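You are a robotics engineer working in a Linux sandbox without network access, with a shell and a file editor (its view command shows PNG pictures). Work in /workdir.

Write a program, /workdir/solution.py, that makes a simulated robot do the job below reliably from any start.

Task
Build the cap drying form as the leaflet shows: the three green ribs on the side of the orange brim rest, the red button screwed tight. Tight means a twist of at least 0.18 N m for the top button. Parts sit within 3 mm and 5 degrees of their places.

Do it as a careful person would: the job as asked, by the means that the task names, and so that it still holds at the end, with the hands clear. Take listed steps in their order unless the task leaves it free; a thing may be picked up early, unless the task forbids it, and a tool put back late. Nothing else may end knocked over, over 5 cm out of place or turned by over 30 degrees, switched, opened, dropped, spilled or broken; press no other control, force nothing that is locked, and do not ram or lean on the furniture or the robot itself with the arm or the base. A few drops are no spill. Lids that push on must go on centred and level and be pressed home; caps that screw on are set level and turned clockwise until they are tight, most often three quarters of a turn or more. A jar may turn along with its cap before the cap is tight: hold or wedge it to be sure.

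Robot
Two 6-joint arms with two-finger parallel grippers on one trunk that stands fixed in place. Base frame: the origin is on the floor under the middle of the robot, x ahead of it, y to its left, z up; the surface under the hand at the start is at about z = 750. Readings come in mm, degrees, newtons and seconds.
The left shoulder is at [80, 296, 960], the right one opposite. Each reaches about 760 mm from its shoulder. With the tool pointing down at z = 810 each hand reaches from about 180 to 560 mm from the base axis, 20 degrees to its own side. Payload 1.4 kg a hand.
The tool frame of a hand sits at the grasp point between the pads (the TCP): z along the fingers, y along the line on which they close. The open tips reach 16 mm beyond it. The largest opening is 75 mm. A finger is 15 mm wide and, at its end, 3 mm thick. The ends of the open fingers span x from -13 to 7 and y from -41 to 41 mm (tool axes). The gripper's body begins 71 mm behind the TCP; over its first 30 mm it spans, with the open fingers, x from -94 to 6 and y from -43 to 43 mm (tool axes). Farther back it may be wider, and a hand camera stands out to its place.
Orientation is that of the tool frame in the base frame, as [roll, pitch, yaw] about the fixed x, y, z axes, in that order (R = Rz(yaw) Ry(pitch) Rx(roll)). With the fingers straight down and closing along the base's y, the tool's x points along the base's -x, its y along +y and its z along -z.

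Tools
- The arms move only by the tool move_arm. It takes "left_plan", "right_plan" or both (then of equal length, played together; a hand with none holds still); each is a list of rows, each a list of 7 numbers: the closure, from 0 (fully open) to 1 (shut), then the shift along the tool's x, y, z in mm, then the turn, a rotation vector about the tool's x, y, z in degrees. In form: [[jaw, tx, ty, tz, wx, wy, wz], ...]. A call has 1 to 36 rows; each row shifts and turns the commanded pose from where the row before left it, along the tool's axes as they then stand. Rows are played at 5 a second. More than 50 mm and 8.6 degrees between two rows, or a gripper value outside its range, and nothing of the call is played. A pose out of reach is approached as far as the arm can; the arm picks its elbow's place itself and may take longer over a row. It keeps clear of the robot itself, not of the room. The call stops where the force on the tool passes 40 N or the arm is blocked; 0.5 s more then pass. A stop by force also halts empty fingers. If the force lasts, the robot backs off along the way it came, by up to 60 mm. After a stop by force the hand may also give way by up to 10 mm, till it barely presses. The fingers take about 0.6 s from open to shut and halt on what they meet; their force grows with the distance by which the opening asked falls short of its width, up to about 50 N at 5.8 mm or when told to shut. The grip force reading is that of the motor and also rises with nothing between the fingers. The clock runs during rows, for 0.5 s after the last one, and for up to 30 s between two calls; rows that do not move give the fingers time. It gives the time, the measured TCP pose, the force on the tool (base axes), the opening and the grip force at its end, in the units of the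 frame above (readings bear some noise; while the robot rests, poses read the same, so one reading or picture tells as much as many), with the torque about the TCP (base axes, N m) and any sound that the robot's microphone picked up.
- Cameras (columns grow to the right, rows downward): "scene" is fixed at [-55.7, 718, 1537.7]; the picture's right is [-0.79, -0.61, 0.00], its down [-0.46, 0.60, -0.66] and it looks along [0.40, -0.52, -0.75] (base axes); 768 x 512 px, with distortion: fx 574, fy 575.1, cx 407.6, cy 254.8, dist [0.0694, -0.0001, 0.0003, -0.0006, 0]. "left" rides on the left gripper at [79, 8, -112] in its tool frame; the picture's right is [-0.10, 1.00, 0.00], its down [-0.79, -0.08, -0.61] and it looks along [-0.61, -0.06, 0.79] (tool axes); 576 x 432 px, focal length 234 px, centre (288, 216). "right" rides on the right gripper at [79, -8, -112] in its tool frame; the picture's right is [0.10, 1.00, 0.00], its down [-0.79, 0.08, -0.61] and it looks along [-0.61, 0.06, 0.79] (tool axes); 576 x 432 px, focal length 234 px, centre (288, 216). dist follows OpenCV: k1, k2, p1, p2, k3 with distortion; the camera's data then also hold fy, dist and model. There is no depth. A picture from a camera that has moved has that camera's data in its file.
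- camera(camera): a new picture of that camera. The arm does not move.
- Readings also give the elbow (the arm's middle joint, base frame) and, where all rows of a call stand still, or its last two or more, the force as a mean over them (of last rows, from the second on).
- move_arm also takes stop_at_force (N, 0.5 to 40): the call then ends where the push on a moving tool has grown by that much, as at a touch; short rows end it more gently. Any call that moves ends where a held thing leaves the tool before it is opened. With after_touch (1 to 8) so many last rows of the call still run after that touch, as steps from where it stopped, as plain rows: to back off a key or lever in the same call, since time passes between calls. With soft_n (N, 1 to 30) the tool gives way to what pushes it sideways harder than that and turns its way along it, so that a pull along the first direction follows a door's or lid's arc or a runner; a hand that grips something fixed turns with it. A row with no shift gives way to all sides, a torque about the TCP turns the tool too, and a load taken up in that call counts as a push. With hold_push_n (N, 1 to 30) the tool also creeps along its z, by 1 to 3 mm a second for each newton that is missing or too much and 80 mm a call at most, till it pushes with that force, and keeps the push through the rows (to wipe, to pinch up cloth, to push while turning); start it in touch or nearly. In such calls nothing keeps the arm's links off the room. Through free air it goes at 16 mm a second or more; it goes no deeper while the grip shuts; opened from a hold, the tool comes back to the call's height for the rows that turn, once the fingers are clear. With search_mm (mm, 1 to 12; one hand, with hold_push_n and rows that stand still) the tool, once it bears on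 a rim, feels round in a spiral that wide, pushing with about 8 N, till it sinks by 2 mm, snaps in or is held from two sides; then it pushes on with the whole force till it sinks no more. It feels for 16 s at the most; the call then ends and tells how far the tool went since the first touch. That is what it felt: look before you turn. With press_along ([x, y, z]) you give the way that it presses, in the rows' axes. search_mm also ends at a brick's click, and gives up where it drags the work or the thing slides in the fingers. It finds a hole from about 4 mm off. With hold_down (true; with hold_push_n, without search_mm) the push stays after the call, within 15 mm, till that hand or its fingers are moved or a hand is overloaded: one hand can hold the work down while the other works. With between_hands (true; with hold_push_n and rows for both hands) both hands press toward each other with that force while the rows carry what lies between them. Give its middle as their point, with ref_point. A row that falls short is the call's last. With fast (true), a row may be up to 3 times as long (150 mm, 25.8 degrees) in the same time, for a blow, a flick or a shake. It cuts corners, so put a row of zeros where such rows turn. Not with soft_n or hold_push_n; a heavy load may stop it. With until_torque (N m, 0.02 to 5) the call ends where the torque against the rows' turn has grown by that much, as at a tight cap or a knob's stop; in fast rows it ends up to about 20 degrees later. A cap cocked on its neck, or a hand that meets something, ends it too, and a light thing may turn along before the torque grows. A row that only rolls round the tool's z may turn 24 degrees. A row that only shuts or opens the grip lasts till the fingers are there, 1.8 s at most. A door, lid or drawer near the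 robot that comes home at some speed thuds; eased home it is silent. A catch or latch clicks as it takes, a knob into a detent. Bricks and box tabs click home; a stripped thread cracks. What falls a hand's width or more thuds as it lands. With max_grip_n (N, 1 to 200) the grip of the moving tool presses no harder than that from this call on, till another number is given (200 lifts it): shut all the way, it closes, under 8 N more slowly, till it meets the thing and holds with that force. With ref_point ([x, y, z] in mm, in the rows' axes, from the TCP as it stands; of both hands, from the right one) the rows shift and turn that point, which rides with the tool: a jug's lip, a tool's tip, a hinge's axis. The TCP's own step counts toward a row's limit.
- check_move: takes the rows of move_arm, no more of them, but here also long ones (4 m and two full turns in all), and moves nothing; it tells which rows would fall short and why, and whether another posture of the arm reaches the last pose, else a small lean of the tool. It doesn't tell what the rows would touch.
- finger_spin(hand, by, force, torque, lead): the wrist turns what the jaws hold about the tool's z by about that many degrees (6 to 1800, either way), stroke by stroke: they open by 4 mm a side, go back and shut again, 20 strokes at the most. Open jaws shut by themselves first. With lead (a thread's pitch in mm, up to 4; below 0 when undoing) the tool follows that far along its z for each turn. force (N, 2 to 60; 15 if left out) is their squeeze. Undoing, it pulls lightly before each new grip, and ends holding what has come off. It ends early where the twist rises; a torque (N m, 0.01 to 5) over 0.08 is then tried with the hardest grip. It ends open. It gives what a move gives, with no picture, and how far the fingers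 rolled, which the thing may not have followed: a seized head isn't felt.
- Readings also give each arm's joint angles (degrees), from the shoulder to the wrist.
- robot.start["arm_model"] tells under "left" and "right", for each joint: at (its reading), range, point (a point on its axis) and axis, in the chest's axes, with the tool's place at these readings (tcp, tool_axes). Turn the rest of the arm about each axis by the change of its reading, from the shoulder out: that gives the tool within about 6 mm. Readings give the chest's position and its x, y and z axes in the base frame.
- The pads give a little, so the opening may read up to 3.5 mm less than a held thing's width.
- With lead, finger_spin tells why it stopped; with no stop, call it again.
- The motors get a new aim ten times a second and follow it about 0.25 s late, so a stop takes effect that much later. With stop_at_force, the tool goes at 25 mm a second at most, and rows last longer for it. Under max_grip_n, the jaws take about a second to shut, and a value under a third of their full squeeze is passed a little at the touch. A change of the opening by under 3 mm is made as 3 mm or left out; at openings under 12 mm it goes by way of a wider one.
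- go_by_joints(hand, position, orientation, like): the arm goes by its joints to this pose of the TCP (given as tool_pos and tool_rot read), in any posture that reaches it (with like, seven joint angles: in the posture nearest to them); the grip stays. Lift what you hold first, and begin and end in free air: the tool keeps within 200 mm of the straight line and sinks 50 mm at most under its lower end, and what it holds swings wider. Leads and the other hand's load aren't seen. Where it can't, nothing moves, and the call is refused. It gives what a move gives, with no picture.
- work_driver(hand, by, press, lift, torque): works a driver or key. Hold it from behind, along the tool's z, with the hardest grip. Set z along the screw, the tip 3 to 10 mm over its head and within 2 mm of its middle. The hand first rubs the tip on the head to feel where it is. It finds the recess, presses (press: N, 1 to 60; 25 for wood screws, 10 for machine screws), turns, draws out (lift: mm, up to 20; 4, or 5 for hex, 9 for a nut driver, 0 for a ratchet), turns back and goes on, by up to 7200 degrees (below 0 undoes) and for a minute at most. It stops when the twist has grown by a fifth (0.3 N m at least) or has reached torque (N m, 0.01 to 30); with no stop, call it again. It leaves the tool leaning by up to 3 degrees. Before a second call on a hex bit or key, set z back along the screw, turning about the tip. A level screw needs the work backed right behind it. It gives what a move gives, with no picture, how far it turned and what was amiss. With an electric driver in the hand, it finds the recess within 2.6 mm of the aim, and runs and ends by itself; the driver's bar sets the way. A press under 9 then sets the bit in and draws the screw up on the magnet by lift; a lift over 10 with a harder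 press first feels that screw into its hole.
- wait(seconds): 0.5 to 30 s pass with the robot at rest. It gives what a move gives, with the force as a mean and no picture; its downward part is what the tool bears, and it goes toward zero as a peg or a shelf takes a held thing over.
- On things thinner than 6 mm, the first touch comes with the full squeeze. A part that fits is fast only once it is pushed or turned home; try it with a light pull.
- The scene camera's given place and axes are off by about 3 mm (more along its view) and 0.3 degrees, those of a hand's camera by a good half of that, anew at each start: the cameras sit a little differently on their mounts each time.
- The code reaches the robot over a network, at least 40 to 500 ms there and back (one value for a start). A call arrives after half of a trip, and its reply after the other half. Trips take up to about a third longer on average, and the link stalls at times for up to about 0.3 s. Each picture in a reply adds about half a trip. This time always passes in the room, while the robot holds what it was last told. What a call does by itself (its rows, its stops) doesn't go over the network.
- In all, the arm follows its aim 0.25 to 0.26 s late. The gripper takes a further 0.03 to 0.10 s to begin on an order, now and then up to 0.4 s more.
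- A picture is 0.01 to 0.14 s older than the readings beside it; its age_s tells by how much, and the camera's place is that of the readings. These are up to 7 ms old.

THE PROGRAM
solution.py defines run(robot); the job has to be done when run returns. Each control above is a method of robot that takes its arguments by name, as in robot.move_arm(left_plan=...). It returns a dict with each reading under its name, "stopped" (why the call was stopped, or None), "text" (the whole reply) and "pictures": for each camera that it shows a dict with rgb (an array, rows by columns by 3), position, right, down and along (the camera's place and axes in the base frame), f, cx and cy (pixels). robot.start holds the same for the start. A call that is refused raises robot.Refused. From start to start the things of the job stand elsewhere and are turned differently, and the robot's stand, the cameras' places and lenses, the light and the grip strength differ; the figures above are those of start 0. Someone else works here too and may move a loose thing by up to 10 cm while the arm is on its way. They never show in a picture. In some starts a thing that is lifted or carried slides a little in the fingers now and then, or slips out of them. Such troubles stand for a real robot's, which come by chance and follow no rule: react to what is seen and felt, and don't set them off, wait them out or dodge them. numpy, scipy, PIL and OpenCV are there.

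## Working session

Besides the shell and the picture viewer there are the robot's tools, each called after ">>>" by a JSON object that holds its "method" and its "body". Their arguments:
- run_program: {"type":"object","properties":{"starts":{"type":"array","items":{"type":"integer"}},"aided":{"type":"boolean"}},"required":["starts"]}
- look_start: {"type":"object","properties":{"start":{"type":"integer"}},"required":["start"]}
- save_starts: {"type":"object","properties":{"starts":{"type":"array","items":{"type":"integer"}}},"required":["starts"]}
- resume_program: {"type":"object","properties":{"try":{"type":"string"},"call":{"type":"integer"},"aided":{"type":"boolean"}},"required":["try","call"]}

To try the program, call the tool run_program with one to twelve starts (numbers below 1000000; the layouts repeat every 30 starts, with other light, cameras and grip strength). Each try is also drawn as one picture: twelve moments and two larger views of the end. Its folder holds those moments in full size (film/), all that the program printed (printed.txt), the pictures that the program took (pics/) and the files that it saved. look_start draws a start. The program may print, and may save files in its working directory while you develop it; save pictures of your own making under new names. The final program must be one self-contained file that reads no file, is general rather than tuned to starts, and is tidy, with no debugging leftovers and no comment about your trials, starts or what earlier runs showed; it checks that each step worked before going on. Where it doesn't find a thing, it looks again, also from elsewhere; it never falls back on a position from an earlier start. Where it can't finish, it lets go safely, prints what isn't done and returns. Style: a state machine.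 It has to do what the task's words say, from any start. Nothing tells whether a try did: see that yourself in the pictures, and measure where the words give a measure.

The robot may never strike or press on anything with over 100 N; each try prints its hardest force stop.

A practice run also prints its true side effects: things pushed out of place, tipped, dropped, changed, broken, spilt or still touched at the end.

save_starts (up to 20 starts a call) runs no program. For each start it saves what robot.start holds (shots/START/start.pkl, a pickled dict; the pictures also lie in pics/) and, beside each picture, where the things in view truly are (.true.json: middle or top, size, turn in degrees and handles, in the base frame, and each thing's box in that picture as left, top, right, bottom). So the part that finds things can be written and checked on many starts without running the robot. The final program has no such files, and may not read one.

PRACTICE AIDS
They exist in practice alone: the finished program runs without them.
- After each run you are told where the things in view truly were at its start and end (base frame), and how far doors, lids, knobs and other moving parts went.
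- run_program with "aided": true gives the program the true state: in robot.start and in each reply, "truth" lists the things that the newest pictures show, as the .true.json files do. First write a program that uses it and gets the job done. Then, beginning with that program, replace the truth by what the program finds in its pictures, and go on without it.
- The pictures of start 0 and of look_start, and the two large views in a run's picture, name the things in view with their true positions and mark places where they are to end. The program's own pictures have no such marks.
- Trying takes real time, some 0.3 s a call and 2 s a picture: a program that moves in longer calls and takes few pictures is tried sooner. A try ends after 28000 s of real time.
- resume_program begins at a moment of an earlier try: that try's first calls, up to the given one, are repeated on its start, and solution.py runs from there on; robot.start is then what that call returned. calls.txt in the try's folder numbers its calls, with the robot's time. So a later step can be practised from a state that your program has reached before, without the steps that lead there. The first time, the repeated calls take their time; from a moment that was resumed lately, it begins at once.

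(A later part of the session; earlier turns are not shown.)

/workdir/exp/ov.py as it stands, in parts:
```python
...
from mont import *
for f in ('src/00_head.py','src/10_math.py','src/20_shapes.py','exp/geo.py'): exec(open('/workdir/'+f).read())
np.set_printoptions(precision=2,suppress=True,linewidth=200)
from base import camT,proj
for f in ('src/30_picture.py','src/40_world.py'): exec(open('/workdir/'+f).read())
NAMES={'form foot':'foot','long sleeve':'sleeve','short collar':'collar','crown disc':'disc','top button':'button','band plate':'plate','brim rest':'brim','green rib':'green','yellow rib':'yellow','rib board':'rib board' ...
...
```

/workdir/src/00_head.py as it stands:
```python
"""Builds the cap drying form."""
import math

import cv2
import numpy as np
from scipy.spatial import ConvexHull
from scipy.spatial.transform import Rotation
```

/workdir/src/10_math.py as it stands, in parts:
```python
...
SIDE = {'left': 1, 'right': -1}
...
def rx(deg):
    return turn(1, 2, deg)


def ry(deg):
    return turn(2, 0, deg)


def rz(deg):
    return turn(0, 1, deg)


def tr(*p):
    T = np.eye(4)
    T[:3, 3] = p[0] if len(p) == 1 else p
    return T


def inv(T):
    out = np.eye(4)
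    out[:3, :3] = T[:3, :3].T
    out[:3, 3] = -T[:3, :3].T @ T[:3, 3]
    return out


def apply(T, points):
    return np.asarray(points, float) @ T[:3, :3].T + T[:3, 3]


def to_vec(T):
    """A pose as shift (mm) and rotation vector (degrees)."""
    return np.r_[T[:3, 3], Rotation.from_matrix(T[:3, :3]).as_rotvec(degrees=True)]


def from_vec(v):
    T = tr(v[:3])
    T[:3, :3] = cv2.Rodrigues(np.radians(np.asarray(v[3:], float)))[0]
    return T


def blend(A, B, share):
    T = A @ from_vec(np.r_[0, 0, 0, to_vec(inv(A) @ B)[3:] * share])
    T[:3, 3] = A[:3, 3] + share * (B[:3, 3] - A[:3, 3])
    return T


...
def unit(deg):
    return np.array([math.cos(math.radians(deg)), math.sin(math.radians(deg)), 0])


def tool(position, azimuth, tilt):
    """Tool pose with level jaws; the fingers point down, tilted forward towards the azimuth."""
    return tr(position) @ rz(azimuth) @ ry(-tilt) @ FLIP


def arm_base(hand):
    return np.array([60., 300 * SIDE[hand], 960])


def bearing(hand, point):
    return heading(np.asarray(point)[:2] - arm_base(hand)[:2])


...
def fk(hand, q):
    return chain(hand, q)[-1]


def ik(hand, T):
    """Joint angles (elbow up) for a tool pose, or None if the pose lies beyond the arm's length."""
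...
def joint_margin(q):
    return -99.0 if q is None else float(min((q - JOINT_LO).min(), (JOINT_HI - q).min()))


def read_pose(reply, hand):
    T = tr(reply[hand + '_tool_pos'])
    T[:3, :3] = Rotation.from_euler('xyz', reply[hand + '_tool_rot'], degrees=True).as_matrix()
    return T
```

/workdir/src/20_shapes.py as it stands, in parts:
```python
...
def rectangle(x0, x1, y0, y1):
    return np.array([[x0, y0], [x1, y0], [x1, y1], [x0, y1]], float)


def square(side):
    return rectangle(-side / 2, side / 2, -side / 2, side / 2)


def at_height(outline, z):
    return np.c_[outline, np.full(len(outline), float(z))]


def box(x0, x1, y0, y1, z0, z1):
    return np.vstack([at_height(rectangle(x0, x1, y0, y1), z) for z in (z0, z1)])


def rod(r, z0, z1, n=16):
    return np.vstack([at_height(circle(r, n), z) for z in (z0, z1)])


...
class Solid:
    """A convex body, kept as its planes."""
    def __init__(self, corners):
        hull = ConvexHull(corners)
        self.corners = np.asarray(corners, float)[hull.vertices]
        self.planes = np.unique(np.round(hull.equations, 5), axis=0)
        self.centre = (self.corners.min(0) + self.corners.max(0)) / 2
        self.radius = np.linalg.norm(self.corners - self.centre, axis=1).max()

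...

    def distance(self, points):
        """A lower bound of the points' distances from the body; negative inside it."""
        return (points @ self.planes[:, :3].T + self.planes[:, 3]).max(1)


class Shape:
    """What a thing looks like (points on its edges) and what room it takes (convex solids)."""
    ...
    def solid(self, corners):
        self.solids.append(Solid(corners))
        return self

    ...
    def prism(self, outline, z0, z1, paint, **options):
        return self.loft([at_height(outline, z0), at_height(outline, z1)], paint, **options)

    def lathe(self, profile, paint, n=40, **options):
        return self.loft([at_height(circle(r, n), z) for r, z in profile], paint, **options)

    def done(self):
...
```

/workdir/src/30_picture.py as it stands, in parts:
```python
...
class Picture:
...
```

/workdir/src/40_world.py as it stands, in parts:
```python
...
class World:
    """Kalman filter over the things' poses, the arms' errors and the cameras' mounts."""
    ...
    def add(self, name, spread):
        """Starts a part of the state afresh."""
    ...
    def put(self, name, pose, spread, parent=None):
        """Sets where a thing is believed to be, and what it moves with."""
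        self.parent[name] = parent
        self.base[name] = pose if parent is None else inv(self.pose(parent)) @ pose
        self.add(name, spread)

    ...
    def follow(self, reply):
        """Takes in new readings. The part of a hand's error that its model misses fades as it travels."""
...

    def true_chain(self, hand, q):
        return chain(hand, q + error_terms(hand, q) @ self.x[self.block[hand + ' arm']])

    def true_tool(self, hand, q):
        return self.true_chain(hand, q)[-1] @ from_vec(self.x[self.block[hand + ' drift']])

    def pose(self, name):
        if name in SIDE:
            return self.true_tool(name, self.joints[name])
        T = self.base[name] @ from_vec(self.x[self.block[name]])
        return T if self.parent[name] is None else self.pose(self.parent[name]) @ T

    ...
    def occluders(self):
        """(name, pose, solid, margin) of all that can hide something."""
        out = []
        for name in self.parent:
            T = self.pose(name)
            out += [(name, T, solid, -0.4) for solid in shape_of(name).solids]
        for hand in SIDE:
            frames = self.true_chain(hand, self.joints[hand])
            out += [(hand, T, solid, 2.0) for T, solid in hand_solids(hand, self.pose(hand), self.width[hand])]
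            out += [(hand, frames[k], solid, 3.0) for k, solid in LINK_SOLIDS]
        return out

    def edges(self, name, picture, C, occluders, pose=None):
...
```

View /workdir/v/a.png

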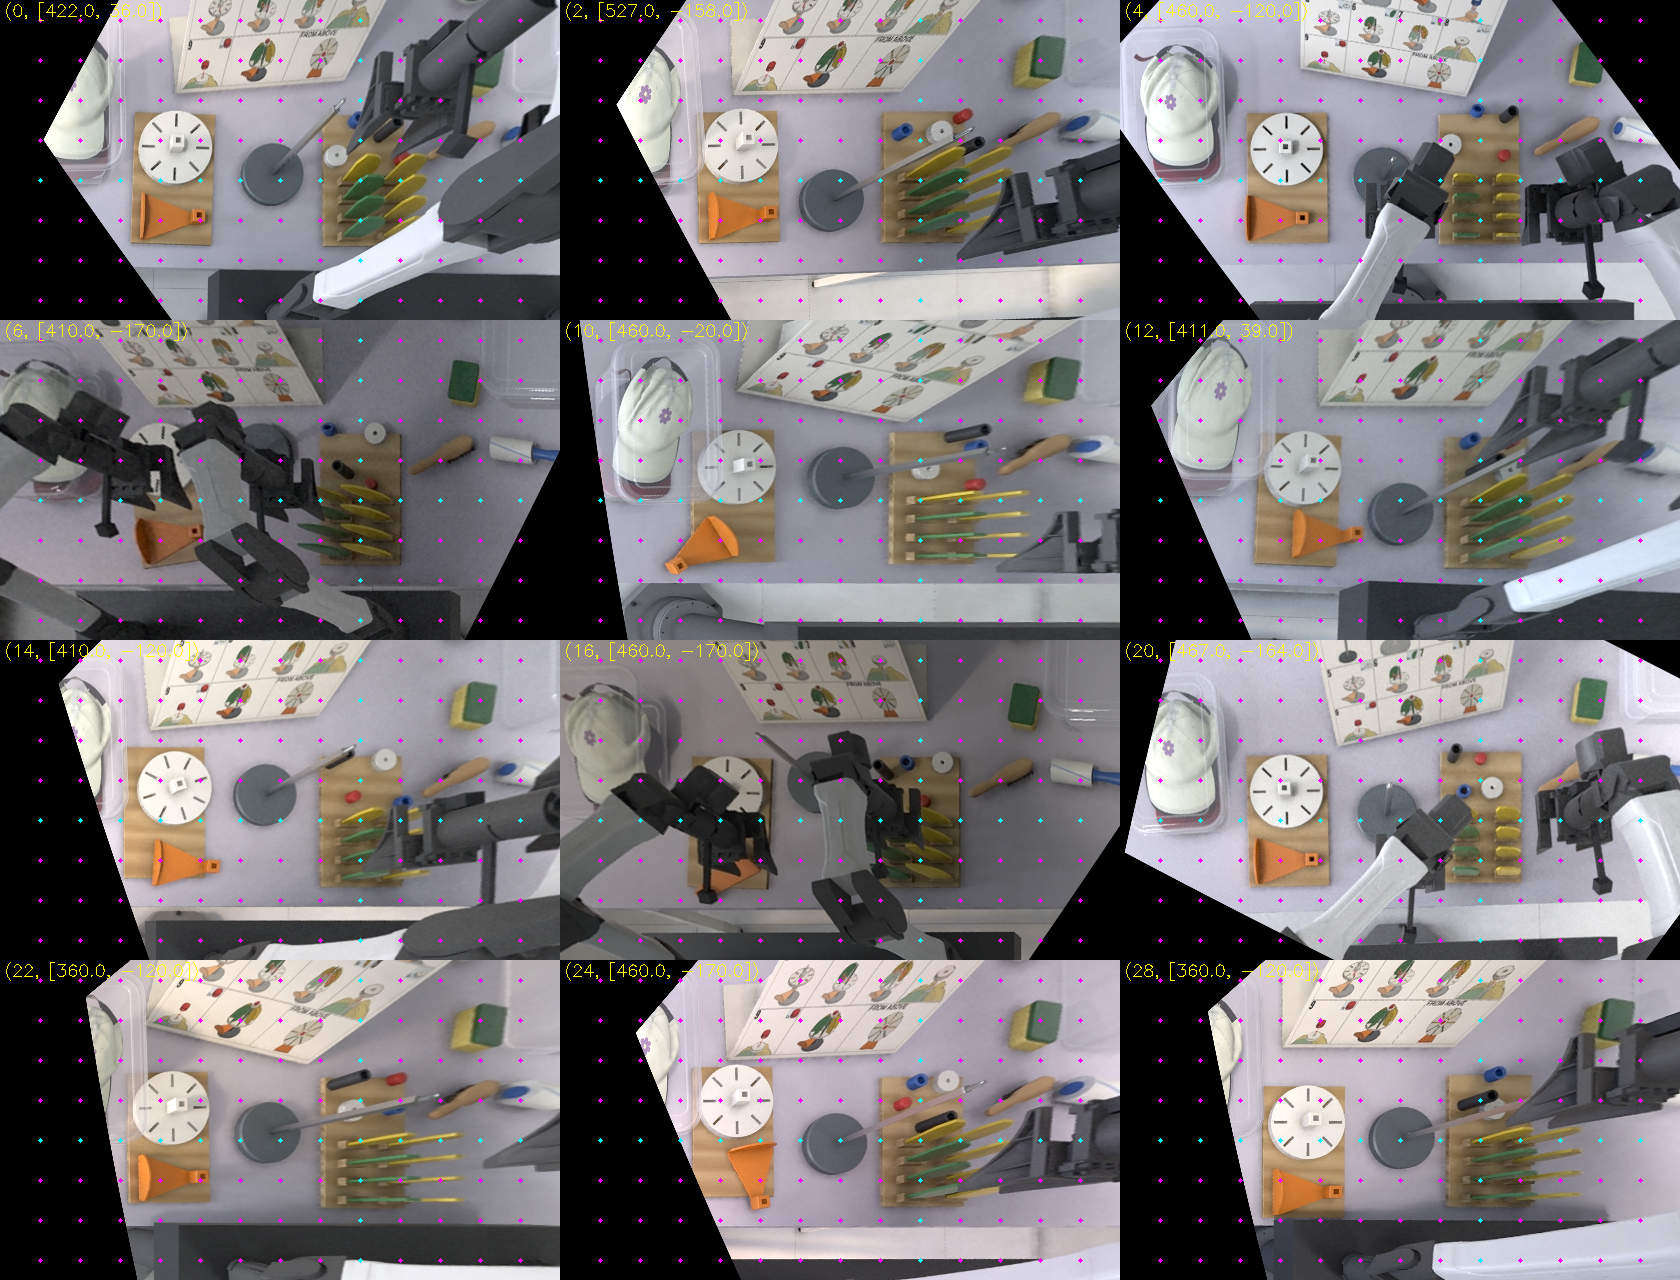

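```bash
cd /workdir; cat > /tmp/a.py <<'E'
exec(open('/workdir/exp/ov.py').read())
for run in ('008_start1','008_start4'):
    d=pickle.load(open(f'runs/{run}/log.pkl','rb'));L=d['log']
    q0=ik('left',L[1][1])
    for k,e in enumerate(L[:33]):
        if k%2 and k>6: continue
        h,c,r=e;qc=ik(h,c);qr=ik(h,read_pose(r,h))
        print(k,round(qc[0]-q0[0],2),(qr-q0),(qc-qr),np.round(r['left_force'],1))
    for e in L[50:80]:
        if e is None: continue
        h,c,r=e;qc=ik(h,c);qr=ik(h,read_pose(r,h))
        if run[-1]=='1' and qc is not None: print(h,qc.round(),qc-qr,r[h+'_force'])
print(L[5][2]['text'])
E
python3 /tmp/a.py
```

```text
0 10.76 [ 10.89 -24.44   3.97  21.14  -1.94  -3.68] [-0.13 -0.17  0.4  -0.71 -0.17  0.01] [ 1.4 -0.5  0.5]
1 0.0 [ 0.22 -0.94  0.96  0.62 -0.65 -0.52] [-0.22  0.94 -0.96 -0.62  0.65  0.52] [-1.6 -0.7  0.1]
2 -2.0 [-1.68 -1.49 -1.25 -1.46 -1.65 -1.83] [-0.32 -0.51 -0.75 -0.54 -0.35 -0.17] [1.4 0.3 0.6]
3 -1.75 [-1.75 -1.49 -1.24 -1.58 -1.64 -1.8 ] [-0.   -0.26 -0.51 -0.17 -0.11  0.05] [-0.5  0.7  0.1]
4 -1.5 [-1.47 -1.43 -1.31 -1.48 -1.38 -1.58] [-0.03 -0.07 -0.19 -0.02 -0.12  0.08] [-1.5 -0.8 -1.2]
5 -1.25 [-1.49 -1.46 -1.26 -1.49 -1.55 -1.68] [0.24 0.21 0.01 0.24 0.3  0.43] [1.3 0.3 0.9]
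6 -1.0 [-1.29 -1.43 -1.21 -1.3  -1.29 -1.2 ] [0.29 0.43 0.21 0.3  0.29 0.2 ] [-0.7 -0.7  0.3]
8 -0.5 [-0.86 -1.31 -0.57 -0.97 -0.97 -0.72] [0.36 0.81 0.07 0.47 0.47 0.22] [-0.4  1.1  0.1]
10 -0.0 [-0.14 -0.91  0.14 -0.73 -0.25 -0.08] [ 0.14  0.91 -0.14  0.73  0.25  0.08] [-1.4 -0.1  0.1]
12 0.5 [ 0.13 -0.45  0.61 -0.15 -0.18  0.2 ] [ 0.37  0.95 -0.11  0.65  0.68  0.3 ] [0.6 0.1 0.4]
14 1.0 [0.79 0.23 0.89 0.65 0.66 1.  ] [ 0.21  0.77  0.11  0.35  0.34 -0.  ] [-1.3 -0.6  0.9]
16 1.5 [1.37 0.57 1.69 0.91 0.92 1.4 ] [ 0.13  0.93 -0.19  0.59  0.58  0.1 ] [-1.9 -0.1  0.1]
18 1.0 [1.04 0.8  1.48 1.19 1.01 1.37] [-0.04  0.2  -0.48 -0.19 -0.01 -0.37] [-0.3  0.1 -0.9]
20 0.5 [0.74 0.75 1.01 1.01 0.72 0.85] [-0.24 -0.25 -0.51 -0.51 -0.22 -0.35] [-0.3 -0.7 -0.5]
22 -0.0 [0.13 0.81 0.58 0.61 0.25 0.41] [-0.13 -0.81 -0.58 -0.61 -0.25 -0.41] [ 0.1 -1.  -1.1]
24 -0.5 [-0.18  0.34  0.    0.16  0.04 -0.34] [-0.32 -0.84 -0.5  -0.66 -0.54 -0.16] [ 0.8  0.1 -0.4]
26 -1.0 [-0.53 -0.29 -0.62 -0.27 -0.39 -0.51] [-0.47 -0.71 -0.38 -0.73 -0.61 -0.49] [-0.3 -0.5 -1.7]
28 -1.5 [-1.1  -0.74 -0.85 -0.75 -1.11 -1.03] [-0.4  -0.76 -0.65 -0.75 -0.39 -0.47] [-0.4 -0.3 -0.1]
30 -2.0 [-1.58 -1.09 -1.37 -1.36 -1.3  -1.53] [-0.42 -0.91 -0.63 -0.64 -0.7  -0.47] [-0.5 -1.1 -1.6]
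32 0.06 [-0.01 -0.05  0.26  0.3  -0.18  0.15] [ 0.07 -0.02  0.06 -0.25 -0.09  0.03] [ 0.6  0.2 -0.1]
left [ 17.  -9. 124.  38.  53. -48.] [ 0.29  0.63  0.61 -0.66 -0.56 -0.56] [-0.6, 0.4, 0.4]
right [ 43.  17.  92.  70.  90. -47.] [ 0.2   0.62 -0.09 -0.54  0.28 -0.7 ] [-0.3, -1.1, 0.7]
right [ 43.  17.  92.  70.  90. -47.] [ 0.2   0.36 -0.08 -0.15  0.29 -0.3 ] [0.6, -0.1, 0.5]
right [ 43.  24. 107.  49.  90. -47.] [ 0.06  1.02  0.05 -0.24  0.31 -0.45] [0.4, -0.2, 1.7]
right [ 43.  24. 107.  48.  90. -48.] [ 0.2   0.65  0.04 -0.71  0.6  -0.2 ] [0.4, -0.5, -0.5]
right [ 43.  24. 107.  48.  90. -47.] [ 0.34  0.47 -0.02 -0.47  0.46  0.54] [-0.9, -1.6, 0.1]
right [ 43.  24. 107.  48.  90. -47.] [ 0.25  0.48 -0.06 -0.14  0.19  0.35] [0.3, -0.7, 2.5]
right [ 43.  17.  86.  77.  90. -47.] [ 0.05 -0.89 -0.93  0.77 -0.26  0.14] [-0.7, -0.8, -1.5]
right [50. 24. 72. 74. 92. 10.] [ 0.28  0.69 -1.07 -0.14  0.59  0.55] [-1.7, -3.4, -2.0]
right [ 51.  26.  67.  70. 102.  34.] [ 0.28  0.58 -0.71 -0.43  0.61  0.43] [-1.9, -2.9, -2.3]
right [ 56.  11.  83.  53. 115.  34.] [ 0.3  -0.89  0.69 -1.18  0.65 -0.42] [2.0, 2.6, 0.9]
right [51. 25. 69. 66. 87. -8.] [-0.14  0.77 -1.1   0.8  -0.56 -0.35] [-3.9, -2.7, -2.7]
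right [ 43.  17.  86.  77.  90. -47.] [-0.35 -0.83  0.48  0.55  0.5  -0.55] [1.5, 1.6, -0.1]
right [ 43.  21. 104.  54.  90. -47.] [-0.24  0.85  0.49 -0.65  0.45 -0.55] [0.2, -0.2, 0.8]
right [ 42.  22. 105.  54.  90. -48.] [-0.26  0.91  0.33 -0.55  0.46 -0.36] [0.4, 0.9, 0.9]
right [ 42.  22. 104.  54.  90. -48.] [-0.25  0.55 -0.61 -0.58  0.39 -0.45] [-1.2, -1.4, -0.3]
right [ 43.  24. 107.  49.  90. -47.] [-0.08  1.08  0.9  -1.2   0.1   0.02] [-0.1, -0.3, 5.8]
right [ 43.  24. 107.  49.  90. -47.] [-0.05  1.18  0.89 -1.3   0.11  0.14] [0.3, -0.1, 0.7]
right [ 43.  17.  86.  77.  90. -47.] [ 0.05 -0.56 -0.88  0.66  0.03  0.35] [-0.9, -1.8, -1.8]
right [ 43.  17.  86.  77.  90. -47.] [ 0.19 -0.48 -0.87  0.64  0.11  0.39] [-0.6, 1.3, 0.0]
right [49. 35. 77. 60. 96. 33.] [ 0.33  0.55 -0.24 -0.88  0.59  0.47] [-1.8, -1.9, -0.8]
right [53. 30. 83. 56. 91.  3.] [ 0.38 -0.95  0.43 -0.42 -0.5  -0.33] [0.5, 0.8, 0.3]
right [ 49.  26.  89.  63. 100.  79.] [-0.31 -0.91  0.53  0.68  0.37  0.43] [1.0, 1.6, 0.0]
right [38.  6. 98. 57. 98. 21.] [-0.36 -0.61  0.39 -0.55 -0.58 -0.44] [2.0, 2.1, 0.8]
right [13. 54. 56. 44. 90.  0.] [-0.93  2.23 -4.68  1.14 -0.74 -0.78] [5.1, 1.7, 0.2]
right [13. 57. 62. 35. 90.  0.] [-0.91  4.27 -5.14  1.36 -0.66 -0.75] [-0.6, -0.3, 1.5]
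right [13. 58. 62. 36. 90. -0.] [-0.91  4.06 -6.06  2.4  -0.52 -0.98] [0.8, 0.5, 0.1]
right [13. 58. 62. 36. 90. -0.] [-0.85  4.06 -6.14  2.48 -0.5  -0.93] [-1.7, -0.1, 0.5]
right [13. 58. 62. 36. 90. -0.] [-0.77  4.03 -6.1   2.47 -0.18 -0.67] [-0.4, -0.2, 1.0]
0 10.76 [ 11.24 -24.36   3.92  21.27  -1.65  -3.22] [-0.48 -0.25  0.45 -0.85 -0.46 -0.46] [ 1.7 -0.2  1. ]
1 0.0 [ 0.48 -1.17  1.2   0.58 -0.27 -0.38] [-0.48  1.17 -1.2  -0.58  0.27  0.38] [-2.5 -1.8 -1.5]
2 -2.0 [-1.48 -1.29 -1.29 -1.05 -1.24 -1.62] [-0.52 -0.71 -0.71 -0.95 -0.76 -0.38] [-2.  -1.6 -1.3]
3 -1.75 [-1.57 -1.4  -1.26 -1.26 -1.4  -1.51] [-0.18 -0.35 -0.49 -0.49 -0.35 -0.24] [1.3 0.5 0. ]
4 -1.5 [-1.51 -1.32 -1.34 -1.15 -1.41 -1.55] [ 0.01 -0.18 -0.16 -0.35 -0.09  0.05] [0.4 0.7 0.1]
5 -1.25 [-1.3  -1.3  -1.3  -1.23 -1.31 -1.54] [ 0.05  0.05  0.05 -0.02  0.06  0.29] [0.8 0.7 1.2]
6 -1.0 [-1.36 -1.24 -0.92 -1.26 -1.29 -1.28] [ 0.36  0.24 -0.08  0.26  0.29  0.28] [-2.4 -1.6 -0.5]
8 -0.5 [-0.91 -1.16 -0.67 -1.11 -1.05 -0.84] [0.41 0.66 0.17 0.61 0.55 0.34] [-0.2  0.5  0.5]
10 -0.0 [-0.37 -0.33 -0.33 -0.41 -0.55 -0.45] [0.37 0.33 0.33 0.41 0.55 0.45] [0.3 0.7 0.7]
12 0.5 [ 0.26 -0.14  0.03  0.19  0.24  0.22] [0.24 0.64 0.47 0.31 0.26 0.28] [-0.2  0.4  0.1]
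14 1.0 [0.48 0.38 0.63 0.78 0.37 0.46] [0.52 0.62 0.37 0.22 0.63 0.54] [0.5 0.4 0. ]
16 1.5 [1.04 0.91 1.42 1.14 1.02 1.2 ] [0.46 0.59 0.08 0.36 0.48 0.3 ] [-1.1  0.  -0.7]
18 1.0 [0.88 0.81 1.44 1.01 0.89 1.15] [ 0.12  0.19 -0.44 -0.01  0.11 -0.15] [0.1 0.  0.3]
20 0.5 [0.71 0.84 1.05 1.07 0.81 0.82] [-0.21 -0.34 -0.55 -0.57 -0.31 -0.32] [ 0.5  0.6 -0.9]
22 -0.0 [0.19 0.89 0.34 0.55 0.47 0.47] [-0.19 -0.89 -0.34 -0.55 -0.47 -0.47] [-0.4 -0.8 -0.7]
24 -0.5 [-0.26  0.39  0.13  0.18  0.06 -0.16] [-0.24 -0.89 -0.63 -0.68 -0.56 -0.34] [-0.8 -1.5 -1. ]
26 -1.0 [-0.81 -0.04 -0.66 -0.27 -0.72 -0.75] [-0.19 -0.96 -0.34 -0.73 -0.28 -0.25] [-0.8 -0.6 -0.2]
28 -1.5 [-1.13 -0.46 -1.23 -0.65 -1.03 -1.05] [-0.37 -1.04 -0.27 -0.85 -0.47 -0.45] [ 0.   0.9 -1.3]
30 -2.0 [-1.84 -1.07 -1.62 -1.11 -1.59 -1.82] [-0.16 -0.93 -0.38 -0.89 -0.41 -0.18] [2.4 1.  0.7]
32 0.06 [ 0.15  0.06  0.27  0.18 -0.3   0.11] [-0.09 -0.12  0.05 -0.13  0.03  0.07] [-0.2 -0.4  1.6]
clock: 9.7
left_tool_pos: [437.9, 429.4, 978.2]
left_tool_rot: [-180.0, 33.9, -165.7]
left_force: [0.8, 0.7, 1.2]
left_torque: [0.0, -0.02, -0.01]
left_gripper_width: 75.0
left_finger_force: 0.0
left_joint angles: [-19.6, 6.7, 0.0, 101.6, 37.9, 87.1, -4.4]
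left_elbow: [107.8, 317.2, 1222.1]
right_tool_pos: [297.1, -153.6, 1013.1]
right_tool_rot: [179.1, 0.5, 180.0]
right_force: [0.4, -0.2, -0.4]
right_torque: [0.0, 0.02, -0.02]
right_gripper_width: 75.0
right_finger_force: 0.1
right_joint angles: [27.2, 9.4, 0.0, 86.7, 83.0, 89.4, 27.2]
right_elbow: [116.0, -271.0, 1220.1]
left joints allow a turn about the tool's z of: [110.0, -120.0]
chest position: [-0.1, -0.0, 960.0]
chest axes: [[1.0, 0.0, 0.0], [0.0, 1.0, 0.0], [0.0, 0.0, 1.0]]
```

```bash
cd /workdir; cat > /tmp/a.py <<'E'
exec(open('/workdir/exp/ov.py').read())
d=pickle.load(open(f'runs/008_start1/log.pkl','rb'));L=d['log']
R=[r for h,c,r in L[:30]]
print('rest: pos',np.std([r['right_tool_pos'] for r in R],0),'rot',np.std([to_vec(inv(read_pose(R[0],'right'))@read_pose(r,'right')) for r in R],0),'joints',np.std([r['right_joint angles'] for r in R],0))
Q=lambda r,h:np.array(r[h+'_joint angles'])[[0,1,3,4,5,6]]
E=np.array([to_vec(inv(fk('left',Q(r,'left')))@read_pose(r,'left')) for r in R]);print('fk vs pose',E.mean(0),E.std(0))
for h,c,r in L[2:16]: print(ik(h,c)-Q(r,h))
M=[];N=[]
for p in d['pics']:
    if p['cam']=='right':
        C=Picture('r',p['pic']).given
        M.append(inv(read_pose(p['r'],'right'))@C);N.append(inv(fk('right',Q(p['r'],'right')))@C)
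for A in (M,N):
    E=np.array([to_vec(inv(A[0])@m) for m in A]);print(E.std(0))
print({k:v for k,v in d['pics'][0]['pic'].items() if k!='rgb'})
print([ (p['pic']['position'],p['pic']['along']) for p in d['pics'] if p['cam']=='left'][:3])
E
python3 /tmp/a.py
```

```text
rest: pos [0.   0.02 0.  ] rot [0.   0.02 0.   0.   0.   0.04] joints [0. 0. 0. 0. 0. 0. 0.]
fk vs pose [ 0.06  0.08 -0.01  0.    0.01  0.01] [0.23 0.22 0.18 0.04 0.05 0.04]
[-0.36 -0.5  -0.71 -0.55 -0.38 -0.21]
[-0.01 -0.25 -0.46 -0.2  -0.13  0.04]
[-0.06  0.   -0.21  0.05 -0.08  0.09]
[0.19 0.25 0.04 0.2  0.27 0.34]
[0.34 0.4  0.19 0.25 0.32 0.19]
[0.29 0.65 0.24 0.4  0.47 0.34]
[0.34 0.8  0.09 0.45 0.52 0.19]
[0.19 0.85 0.04 0.6  0.47 0.34]
[ 0.14  0.9  -0.21  0.75  0.22  0.09]
[ 0.29  0.85 -0.26  0.6   0.47  0.04]
[ 0.34  0.9  -0.11  0.65  0.72  0.29]
[ 0.29  0.85 -0.06  0.6   0.57  0.14]
[ 0.24  0.8  -0.01  0.45  0.32 -0.01]
[0.19 0.75 0.24 0.6  0.57 0.24]
[0.49 0.34 0.41 0.05 0.04 0.06]
[0.43 0.39 0.42 0.05 0.04 0.08]
{'position': array([ 323.6, -188.7, 1061. ]), 'right': array([-1.  , -0.08,  0.01]), 'down': array([-0.06,  0.79,  0.61]), 'along': array([-0.05,  0.61, -0.79]), 'f': 233.6, 'cx': 288.0, 'cy': 216.0, 'age_s': 0.025}
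[(array([299.6, 273.4, 988.6]), array([ 0.21, -0.97, -0.13])), (array([299.6, 273.4, 988.5]), array([ 0.21, -0.97, -0.13])), (array([299.5, 273.4, 988.4]), array([ 0.21, -0.97, -0.13]))]
```

```bash
cd /workdir; python3 - <<'E'
import re
s=open('src/20_shapes.py').read()
s=s.replace('''        self.corners = np.asarray(corners, float)[hull.vertices]
''','''        self.corners, self.facets = hull.points[hull.vertices], hull.points[hull.simplices]
''')
s=s.replace('''    def distance(self, points):''','''    def cloud(self, step):
        """Points all over the surface, about a step apart."""
        points = [self.corners]
        for a, b, c in self.facets:
            n = int(max(map(np.linalg.norm, (b - a, c - a, c - b))) * 2 / step) + 1
            i, j = np.triu_indices(n + 1)
            points.append(a + np.outer(i, b - a) / n + np.outer(j - i, c - a) / n)
        points = np.vstack(points)
        return points[np.union1d(np.unique(points // step, axis=0, return_index=True)[1], range(len(self.corners)))]

    def distance(self, points):''')
open('src/20_shapes.py','w').write(s)
E
cat > src/25_robot_body.py <<'E'

def finger_solids(side):
    tip = [[7, 0, 16], [-5, 0, 16], [7, 3, 16], [-5, 3, 16], [-44, 0, -35], [-44, 0, -68], [8, 0, -68],
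           [-44, 15, -35], [-44, 22, -68], [8, 24, -68], [8, 24, -58]]
    heel = [[x, y, z] for x, z in ((-44, -35), (-44, -68), (-96, -56), (-96, -68)) for y in (0, 15 if z > -40 else 21)]
    return [Solid(np.array(corners) * [1., side, 1]) for corners in (tip, heel)]


FINGERS = {side: finger_solids(side) for side in (1, -1)}
PALM = [Solid(box(-96, 8, -46, 46, -90, -61)), Solid(rod(31, -200, -90, 12) + [-44, 0, 0]),
        Solid(box(-96, -70, -18, 18, -120, -90))]
CAMERA = [Solid(apply(tr(88, 0, -124) @ ry(-37.6), box(-15, 15, -15, 15, -15, 15))),
          Solid(box(-16, 85, -6, 6, -132, -118))]
LINKS = [(1, Solid(box(-32, 32, -36, 36, -30, 290))),
         (2, Solid(np.vstack([box(-40, 50, -40, 40, -30, 90), box(200, 280, -32, 32, 25, 95)]))),
         (3, Solid(box(-35, 85, -32, 32, -105, 25)))]
SHELF = Solid(box(-200, 135, -400, 400, 0, 875))


def hand_solids(hand, width):
    """(place in the tool's frame, solid) of the fingers, the palm and the camera."""
    return ([(tr(0, side * width / 2, 0), solid) for side in FINGERS for solid in FINGERS[side]]
            + [(np.eye(4), solid) for solid in PALM] + [(tr(0, 8 * SIDE[hand], 0), solid) for solid in CAMERA])

E
cat > exp/geo.py <<'E'
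PAINTS=['any','wood','slate','metal','black','orange','blue','white','green','yellow','red']
G=dict(foot_r=75,foot_h=14,foot_c=3,foot_r2=72,sh=210,stud_r=3.8,post=12,pc=.6,top=227,
 sl_r=13.5,sl_hole=10,co_r=15.5,co_hole=10,co_h=16,sl_h=50,di_r=26,di_h=10,di_hole=5,bu_r=14,bu_h=18,bu_r2=11.5,bu_h2=14.5,
 pl_r=89,pl_t=12,s0=47,s1=78,sw=6.5,hub=28,pl_h=36,hole=13.2,
 bhub=28,bh=26,bt=5,bx0=14,bw0=13.5,bxk=123,bx1=133,bw1=55.5,bx2=139,lip0=18,lip1=34,
 r_in=14,r_top=92,r_k=64,r_b=37,r0=85,r1=85,r2=87.5,r3=92.5,r4=96.3,r5=97.8,r6=96.4,tab0=47.5,tab1=77.5,tab_h=11,rib_t=6,
 bl=162.5,bw=100,hl=28,hw=8,hh=21,rowx=50,rowy=142.5,hoff=12,rmid=49.5)
import os,json
if os.path.exists('/workdir/exp/G.json'): G.update(json.load(open('/workdir/exp/G.json')))
UPRIGHT=rx(90)
def eased(side,c):
    a,b=side/2,side/2-c
    return np.array([[a,-b],[a,b],[b,a],[-b,a],[-a,b],[-a,-b],[-b,-a],[b,-a]])
def make(G,only=None):
    g=type('g',(),G);S={}
    S['foot']=(Shape().lathe([(g.foot_r,0),(g.foot_r,g.foot_h-g.foot_c),(g.foot_r2,g.foot_h)],'slate',n=96,creases=False,step=5)
      .prism(eased(g.post,g.pc),g.foot_h,g.sh,'metal',use=[1],creases=False).lathe([(g.stud_r,g.sh),(g.stud_r,g.top-2),(g.stud_r-1,g.top)],'metal',n=24,use=[2],creases=False)
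      .solid(rod(g.foot_r-2,0,g.foot_h-.5,24)).solid(box(-5.7,5.7,-5.7,5.7,g.foot_h,g.sh)).solid(rod(3.5,g.sh,g.top-.5,8)).done())
    for n,r,h,hole,paint in (('sleeve',g.sl_r,g.sl_h,g.sl_hole,'black'),('collar',g.co_r,g.co_h,g.co_hole,'blue'),('disc',g.di_r,g.di_h,g.di_hole,'white')):
        S[n]=Shape().lathe([(r,0),(r,h)],paint,creases=False).lathe([(hole,0),(hole,h)],paint,n=20,hole=True,sides=False,creases=False).solid(rod(r,0,h)).done()
    S['button']=Shape().lathe([(g.bu_r,0),(g.bu_r,g.bu_h2),(g.bu_r2,g.bu_h)],'red',creases=False).solid(rod(g.bu_r-.5,0,g.bu_h-2)).done()
    s=Shape().lathe([(g.pl_r,0),(g.pl_r,g.pl_t)],'white',n=120,step=5,creases=False)
    for k in range(8): s.prism(rectangle(g.s0,g.s1,-g.sw/2,g.sw/2),0,g.pl_t,'white',place=rz(45*k),hole=True,sides=False,use=[1])
    s.prism(square(g.hole),0,g.pl_h,'white',hole=True,sides=False,use=[1])
    S['plate']=s.solid(rod(g.pl_r,0,g.pl_t,32)).solid(box(-g.hub/2,g.hub/2,-g.hub/2,g.hub/2,g.pl_t,g.pl_h)).done()
    blade=np.array([[g.bx0,-g.bw0],[g.bxk,-g.bw1],[g.bx2,-g.bw1],[g.bx2,g.bw1],[g.bxk,g.bw1],[g.bx0,g.bw0]])
    ys=np.linspace(1,-1,13);lip=np.vstack([[[-g.bw1,0],[g.bw1,0]],np.c_[g.bw1*ys,g.lip1-(g.lip1-g.lip0)*ys**2]]);LP=rz(90)@rx(90)
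    s=Shape().prism(eased(g.bhub,.8),0,g.bh,'orange',creases=False).prism(square(g.hole),0,g.bh,'orange',hole=True,sides=False,use=[1]).prism(blade,0,g.bt,'orange',creases=False,step=4).prism(lip,g.bx1,g.bx2,'orange',place=LP,creases=False,step=4)
    S['brim']=s.solid(box(-g.bhub/2,g.bhub/2,-g.bhub/2,g.bhub/2,0,g.bh)).solid(np.vstack([at_height(blade,0),at_height(blade,g.bt)])).solid(apply(LP,np.vstack([at_height(lip,g.bx1),at_height(lip,g.bx2)]))).done()
    from scipy.interpolate import CubicSpline
    rr=CubicSpline(np.arange(7)*12,[G['r%d'%i] for i in range(7)]);a=np.arange(0,73,6.)
    arc=rr(a)[:,None]*np.c_[np.cos(np.radians(a)),np.sin(np.radians(a))]
    prof=np.vstack([arc,[[g.r_in,g.r_top],[g.r_in,g.r_k],[g.r_b,0]]]);tab=rectangle(g.tab0,g.tab1,-g.tab_h,0);t=g.rib_t/2
    for n in('green','yellow'):
        S[n]=(Shape().prism(prof,-t,t,n,place=UPRIGHT,creases=False).prism(tab,-t+.3,t-.3,n,place=UPRIGHT,creases=False)
          .solid(apply(UPRIGHT,np.vstack([at_height(prof,-t),at_height(prof,t)]))).solid(box(g.tab0,g.tab1,-t+.3,t-.3,-g.tab_h,2)).done())
    S['plate board']=Shape().prism(rectangle(-g.bw,g.bw,-g.bl,g.bl),0,8,'wood',creases=False,step=8).solid(box(-g.bw,g.bw,-g.bl,g.bl,0,8)).done()
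    s=Shape().prism(rectangle(-g.bw,g.bw,-g.bl,g.bl),0,8,'wood',creases=False,step=8).solid(box(-g.bw,g.bw,-g.bl,g.bl,0,8))
    for i in range(8):
        x,y=(-g.rowx if i<4 else g.rowx)+g.hoff,-g.rowy+45*(i%4);s.solid(box(x-g.hl,x+g.hl,y-g.hw,y+g.hw,8,g.hh))
    S['rib board']=s.done()
    return S
PAINT_RANGE=np.array([
 [[-9,-9,-9],[9,9,9],[1,1,1]],
 [[-0.8,0.07,-0.52],[0.25,0.25,-0.22],[.25,.05,.06]],
 [[-1.3,-0.17,-0.09],[-0.42,-0.04,0.06],[.1,.04,.05]],
 [[-9,-9,-9],[9,9,9],[1,1,1]],
 [[-3,-0.12,-0.2],[-0.9,0.1,0.05],[.15,.08,.1]],
 [[-1.3,0.4,-1.5],[0.2,0.85,-0.5],[.3,.07,.1]],
 [[-1.5,-0.7,0.2],[0.1,-0.15,0.7],[.3,.08,.06]],
 [[0.18,-0.07,-0.17],[1.5,0.04,-0.03],[.07,.04,.04]],
 [[-1.7,-0.8,-0.8],[0.0,-0.22,-0.25],[.3,.06,.08]],
 [[-1.5,0.0,-1.9],[0.2,0.24,-0.72],[.3,.06,.1]],
 [[-1.5,0.7,-0.35],[0.1,1.5,0.1],[.3,.12,.08]]])
SHAPES=make(G)
def shape_of(n): return SHAPES[n] if n in SHAPES else SHAPES[n.split()[0]]
ARM_SPREAD=np.zeros(6);DRIFT_SPREAD=np.array([6,6,6,3,3,3.]);DRIFT_LENGTH=30
def error_terms(h,q): return np.eye(6)
MIN_EDGE_POINTS=12;EDGE_BIAS=0.15;EDGE_NOISE=0.4;EDGE_COUNT=40;GOOD_FIT=0.4;MAX_SURPRISE=8
E
python3 - <<'E'
s=open('/workdir/src/40_world.py').read()
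s=s.replace('''        out = []
        for name in self.parent:
            T = self.pose(name)
            out += [(name, T, solid, -0.4) for solid in shape_of(name).solids]
        for hand in SIDE:
            frames = self.true_chain(hand, self.joints[hand])
            out += [(hand, T, solid, 2.0) for T, solid in hand_solids(hand, self.pose(hand), self.width[hand])]
            out += [(hand, frames[k], solid, 3.0) for k, solid in LINK_SOLIDS]
        return out
''','''        out = [('shelf', np.eye(4), SHELF, 0.0)]
        for name in self.parent:
            T = self.pose(name)
            out += [(name, T, solid, -0.4) for solid in shape_of(name).solids]
        for hand in SIDE:
            frames, T = self.true_chain(hand, self.joints[hand]), self.pose(hand)
            out += [(hand, T @ place, solid, 1.5) for place, solid in hand_solids(hand, self.width[hand])]
            out += [(hand, frames[k], solid, 3.0) for k, solid in LINKS]
        return out
''')
s=s.replace('''    def true_chain(self, hand, q):''','''    def reading_for(self, hand, T):
        """The joint readings at which the tool truly has this pose, or None."""
        asked = T
        for _ in range(3):
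            q = ik(hand, asked)
            if q is None:
                return None
            asked = asked @ inv(self.true_tool(hand, q)) @ T
        return ik(hand, asked)

    def holder(self, name):
        """The hand or the loose thing that the named thing moves with in the end."""
        return name if self.parent.get(name) is None else self.holder(self.parent[name])

    def true_chain(self, hand, q):''')
open('/workdir/src/40_world.py','w').write(s)
s=open('/workdir/exp/ov.py').read()
s=s.replace("'exp/geo.py')","'src/25_robot_body.py','exp/geo.py')").replace("'src/40_world.py')","'src/40_world.py','src/50_room.py')")
open('/workdir/exp/ov.py','w').write(s)
s=open('/workdir/src/00_head.py').read()
s=s.replace("import math\n","import functools\nimport math\n").replace("from scipy.spatial import ConvexHull","from scipy.sparse.csgraph import dijkstra\nfrom scipy.spatial import ConvexHull")
open('/workdir/src/00_head.py','w').write(s)
E
cat > src/50_room.py <<'E'

# ---------------------------------------------------------------- free room and paths

# Room that belongs to the leaflet, the cap box and the cleaning things, in the rib board's frame.
KEEP_OUT = [Solid(np.vstack([box(-620, 0, 190, 500, 0, 1), box(-620, 0, 270, 500, 329, 330)])),
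            Solid(box(-1000, -650, -40, 500, 0, 110)), Solid(box(125, 700, 40, 500, 0, 40)),
            Solid(box(290, 700, 40, 500, 0, 80)), Solid(box(100, 700, 330, 600, 0, 300))]
TABLE_Z = 750.0
TRAVEL_GAP = 28


@functools.lru_cache(maxsize=None)
def cloud_of(solid, step):
    return solid.cloud(step)


class Room:
    """What one arm, with what it carries, has to keep clear of."""

    def __init__(self, world, hand, ignore=(), width=None, load=None):
        self.world, self.hand = world, hand
        bodies = [(T, solid) for name, T, solid, _ in world.occluders()
                  if name not in ignore and world.holder(name) != hand]
        if 'rib board' in world.parent:
            bodies += [(world.pose('rib board'), solid) for solid in KEEP_OUT]
        self.planes = [solid.planes @ inv(T) for T, solid in bodies]
        corners = [apply(T, solid.corners) for T, solid in bodies]
        self.low, self.high = np.array([c.min(0) for c in corners]), np.array([c.max(0) for c in corners])
        self.links = [(k, cloud_of(solid, 30)) for k, solid in LINKS]
        if load is None:
            load = [(name, inv(world.pose(hand)) @ world.pose(name)) for name in world.parent
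                    if world.parent[name] == hand and name not in ignore]
        self.equip(world.width[hand] if width is None else width, load)

    def equip(self, width, load=()):
        """Sets the opening of the jaws, and the things in them as (name, pose in the tool's frame)."""
        parts = hand_solids(self.hand, width) + [(T, solid) for name, T in load for solid in shape_of(name).solids]
        self.cloud = np.vstack([apply(T, cloud_of(solid, 10)) for T, solid in parts])

    def points_gap(self, points, enough=60):
        gap = min(enough, points[:, 2].min() - TABLE_Z)
        apart = np.maximum(self.low - points.max(0), points.min(0) - self.high).max(1)
        for k in np.argsort(apart):
            if apart[k] >= gap:
                break
            reach = max(gap, 0)
            near = points[((points > self.low[k] - reach) & (points < self.high[k] + reach)).all(1)]
            if len(near):
                gap = min(gap, (near @ self.planes[k][:, :3].T + self.planes[k][:, 3]).max(1).min())
        return gap

    def tool_gap(self, T, enough=60):
        return self.points_gap(apply(T, self.cloud), enough)

    def gap(self, q, enough=60):
        """The least distance from everything at these joint readings."""
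        if joint_margin(q) < 0:
            return -99.0
        frames = self.world.true_chain(self.hand, q)
        gap = self.tool_gap(self.world.true_tool(self.hand, q), enough)
        return self.points_gap(np.vstack([apply(frames[k], cloud) for k, cloud in self.links]), gap)

    def between(self, a, b):
        """Joint readings on the way from a to b, close enough together for checking."""
        n = int(np.abs((b - a) * [1, 1, 1, 0.6, 0.5, 0.4]).max() / 1.5) + 1
        return [a + (b - a) * k / n for k in range(1, n + 1)]

    def path(self, start, goal):
        """Joint readings, closely spaced, that lead from start to goal well clear of everything; or None."""
        ends = [(fk(self.hand, q), self.gap(q)) for q in (start, goal)]

        def clear(q, slope):
            T = fk(self.hand, q)
            need = min([TRAVEL_GAP] + [gap - 2 + slope * np.linalg.norm(T[:3, 3] - E[:3, 3]) for E, gap in ends])
            return self.gap(q, need) >= need

        random = np.random.default_rng(0)
        for slope, count in ((0.25, 0), (0.2, 60), (0.08, 160)):
            nodes = [start, goal] + [q for q in self.waypoints(ends, count, random) if clear(q, slope)]
            cost = np.linalg.norm((np.array(nodes)[:, None] - nodes) * [1, 1, 1, 0.6, 0.5, 0.4], axis=2) + 3
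            checked = set()
            for _ in range(150):
                before = dijkstra(cost, indices=1, return_predecessors=True)[1]
                if before[0] < 0:
                    break
                route = [0]
                while route[-1] != 1:
                    route.append(before[route[-1]])
                legs = list(zip(route, route[1:]))
                for i, j in (leg for leg in legs if leg not in checked):
                    steps = self.between(nodes[i], nodes[j])
                    if not all(clear(q, slope) for q in steps[::4] + steps):
                        cost[i, j] = cost[j, i] = 0
                        break
                    checked.add((i, j))
                else:
                    return [q for i, j in legs for q in self.between(nodes[i], nodes[j])]
        return None

    def waypoints(self, ends, count, random):
        poses = []
        for T, _ in ends:
            for rise in (35, 80, 140, 200):
                poses += [tr(0, 0, rise) @ T @ ry(-tilt) for tilt in (0, 15, 30)]
            poses += [tr(0, 0, 0.5 * back) @ T @ tr(0, 0, -back) for back in (30, 70)]
        for turn_ in range(-20, 71, 15):
            azimuth = -SIDE[self.hand] * turn_
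            poses += [tool(arm_base(self.hand) + reach * unit(azimuth) + [0, 0, rise], azimuth, 35)
                      for reach in (300, 420) for rise in (60, 150)]
        for _ in range(count):
            poses.append(ends[random.integers(2)][0] @ from_vec(random.normal(0, [70, 70, 70, 20, 20, 30])))
        return [q for q in (ik(self.hand, T) for T in poses) if joint_margin(q) > 2]

E
cat > src/60_arms.py <<'E'

# ---------------------------------------------------------------- moving the arms

DITHER = np.array([0.65, 1.7, -1.55, 1.3, 1.05, 1.05])
MAX_OPENING = 75.0


class Trouble(Exception):
    """A step didn't work."""


class Arms:
    """Plays tool poses as rows, and keeps track of the pose that each arm was last told."""

    def __init__(self, robot, world):
        self.robot, self.world, self.reply = robot, world, robot.start
        self.told = {hand: read_pose(robot.start, hand) for hand in SIDE}
        self.opening = {hand: MAX_OPENING for hand in SIDE}

    def play(self, hand, poses, **options):
        """Returns whether all poses were reached without a stop."""
        rows, last = [], self.told[hand]
        for T in poses:
            step = to_vec(inv(last) @ T)
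            n = int(max(np.linalg.norm(step[:3]) / 48, np.linalg.norm(step[3:]) / 8.3)) + 1
            rows += [blend(last, T, k / n) for k in range(1, n + 1)]
            last = T
        for first in range(0, len(rows), 36):
            part = [self.told[hand]] + rows[first:first + 36]
            plan = [[1 - self.opening[hand] / MAX_OPENING] + to_vec(inv(A) @ B).tolist() for A, B in zip(part, part[1:])]
            self.reply = self.robot.move_arm(**{hand + '_plan': plan}, **options)
            self.world.follow(self.reply)
            self.told[hand] = part[-1]
            if self.reply['stopped'] or 'out of reach' in self.reply['text']:
                self.told[hand] = read_pose(self.reply, hand)
                return False
        return True

    def travel(self, hand, goal, room=None):
        """Goes to these joint readings through free room, the more slowly the nearer it is to anything."""
        room = room or Room(self.world, hand)
        path = room.path(self.world.joints[hand], goal)
        if path is None:
            raise Trouble(f'no free way for the {hand} arm')
        poses, last = [], fk(hand, self.world.joints[hand])
        for q, ahead in zip(path, path[1:]):
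            step, pace = to_vec(inv(last) @ fk(hand, ahead)), np.clip(room.gap(q) / 50, 0.3, 1)
            if max(np.linalg.norm(step[:3]) / 42, np.linalg.norm(step[3:]) / 8) > pace:
                last = fk(hand, q)
                poses.append(last)
        return self.play(hand, poses + [fk(hand, goal)])

    def settle(self, hand, q):
        """Shakes the joints less and less round these readings, so that friction leaves them close to there."""
        swings = [0, 1, 1, -0.75, -0.75, 0.5, 0.5, -0.25, -0.25, 0]
        return self.play(hand, [fk(hand, q + DITHER * swing) for swing in swings])

E
cat > exp/e4.py <<'E'
import pickle
def run(robot):
    log=[]
    try: go(robot,log)
    finally: pickle.dump(log,open('log.pkl','wb'))
def go(robot,log):
    w=World(robot.start);tt=robot.start['truth'];P=truth_poses(tt)
    for n,T in P.items(): w.put(n,T,[1]*6)
    a=Arms(robot,w);rng=np.random.default_rng(int(robot.start['left_tool_pos'][0]*10))
    for h in SIDE:
        T=a.told[h];robot.go_by_joints(hand=h,position=T[:3,3].tolist(),orientation=Rotation.from_matrix(T[:3,:3]).as_euler('xyz',degrees=True).tolist())
    def snap(c,tag):
        r=robot.camera(camera=c);log.append(dict(cam=c,tag=tag,pic=r['pictures'][c],truth=r.get('truth'),told=dict(a.told),r={k:v for k,v in a.reply.items() if k not in('pictures','truth')}))
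    park={h:ik(h,tool([250,430*SIDE[h],1050],30*SIDE[h],30)) for h in SIDE}
    for h in SIDE: a.travel(h,park[h])
    snap('scene','park')
    for h in SIDE:
        room=Room(w,h);n=0
        while n<34:
            names=['plate','brim','foot','foot','sleeve','green 1'] if h=='left' else ['foot','sleeve','collar','disc','button','green 0','yellow 4','yellow 6']
            tgt=P.get(names[rng.integers(len(names))],P['foot'])[:3,3]+rng.normal(0,25,3)*[1,1,0]
            T=tool(tgt+[0,0,rng.uniform(50,230)],bearing(h,tgt)+rng.uniform(-100,100)*rng.uniform(.3,1),rng.uniform(-10,55));T[:3,3]=tgt+np.array([0,0,40])+(T[:3,:3]@[0,0,-1]*.6+[0,0,.4])*rng.uniform(20,220)
            q=ik(h,T)
            if joint_margin(q)<4 or room.gap(q)<32 or T[0,3]<200 or (T@[88,0,-124,1])[0]<170: continue
            try: ok=a.travel(h,q,room)
            except Trouble as e: print(e);continue
            if not ok: print('stop',a.reply['text'][:200])
            snap(h,'far');n+=1
            if n%11==0:
                for k in range(4):
                    a.settle(h,q+rng.normal(0,.3,6));snap(h,'settle')
                for k in range(4):
                    a.play(h,[tr(0,0,-3)@a.told[h]]);snap(h,'step')
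        a.travel(h,park[h])
E
cat > exp/truth.py <<'E'
NAMES={'form foot':'foot','long sleeve':'sleeve','short collar':'collar','crown disc':'disc','top button':'button','band plate':'plate','brim rest':'brim','green rib':'green','yellow rib':'yellow','rib board':'rib board','plate board':'plate board'}
def truth_poses(tt):
    out={};k=0
    for t in tt:
        n=NAMES.get(t['name'])
        if n is None or t['tilt']: continue
        T=tr(t['centre'][0],t['centre'][1],t['foot_top_z'][0])@rz(t['yaw'])
        if n in('green','yellow'): T=T@tr(-49.5,0,12);n=f'{n} {k}';k+=1
        if n=='brim': T=T@rz(-90)@tr(-62.5,0,0)
        out[n]=T
    if 'rib board' not in out and 'green 0' in out and k==8: out['rib board']=out['green 0']@tr(99.5,142.5,-21)
    return out
E
cat src/00_head.py src/10_math.py src/20_shapes.py src/25_robot_body.py exp/geo.py src/30_picture.py src/40_world.py src/50_room.py src/60_arms.py exp/truth.py exp/e4.py > solution.py
cat > exp/fake.py <<'E'
import pickle,json,time,sys
exec(open('/workdir/solution.py').read())
class Fake:
    Refused=RuntimeError
    def __init__(s,k):
        s.start=pickle.load(open(f'/workdir/shots/{k}/start.pkl','rb'));s.start['truth']=json.load(open(f'/workdir/shots/{k}/pics/000_scene.true.json'))['things'];s.r=dict(s.start);s.rows=0
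    def go_by_joints(s,**k): return s.r
    def camera(s,camera): return dict(pictures=s.start['pictures'])
    def move_arm(s,**k):
        for h in SIDE:
            T=read_pose(s.r,h)
            for row in k.get(h+'_plan',[]):
                assert np.linalg.norm(row[1:4])<50 and np.linalg.norm(row[4:])<8.6;T=T@from_vec(row[1:]);s.rows+=1
            s.r[h+'_tool_pos']=T[:3,3];s.r[h+'_tool_rot']=Rotation.from_matrix(T[:3,:3]).as_euler('xyz',degrees=True)
        s.r['stopped']=None;s.r['text']='';return s.r
import os;os.chdir('/tmp')
for k in map(int,sys.argv[1:]):
    f=Fake(k);t=time.time();run(f);print(k,f.rows,time.time()-t)
E
python3 exp/fake.py 0 7 10
```

```text
0 1245 3.8699440956115723
7 1203 3.5303614139556885
10 1361 3.5713024139404297
```

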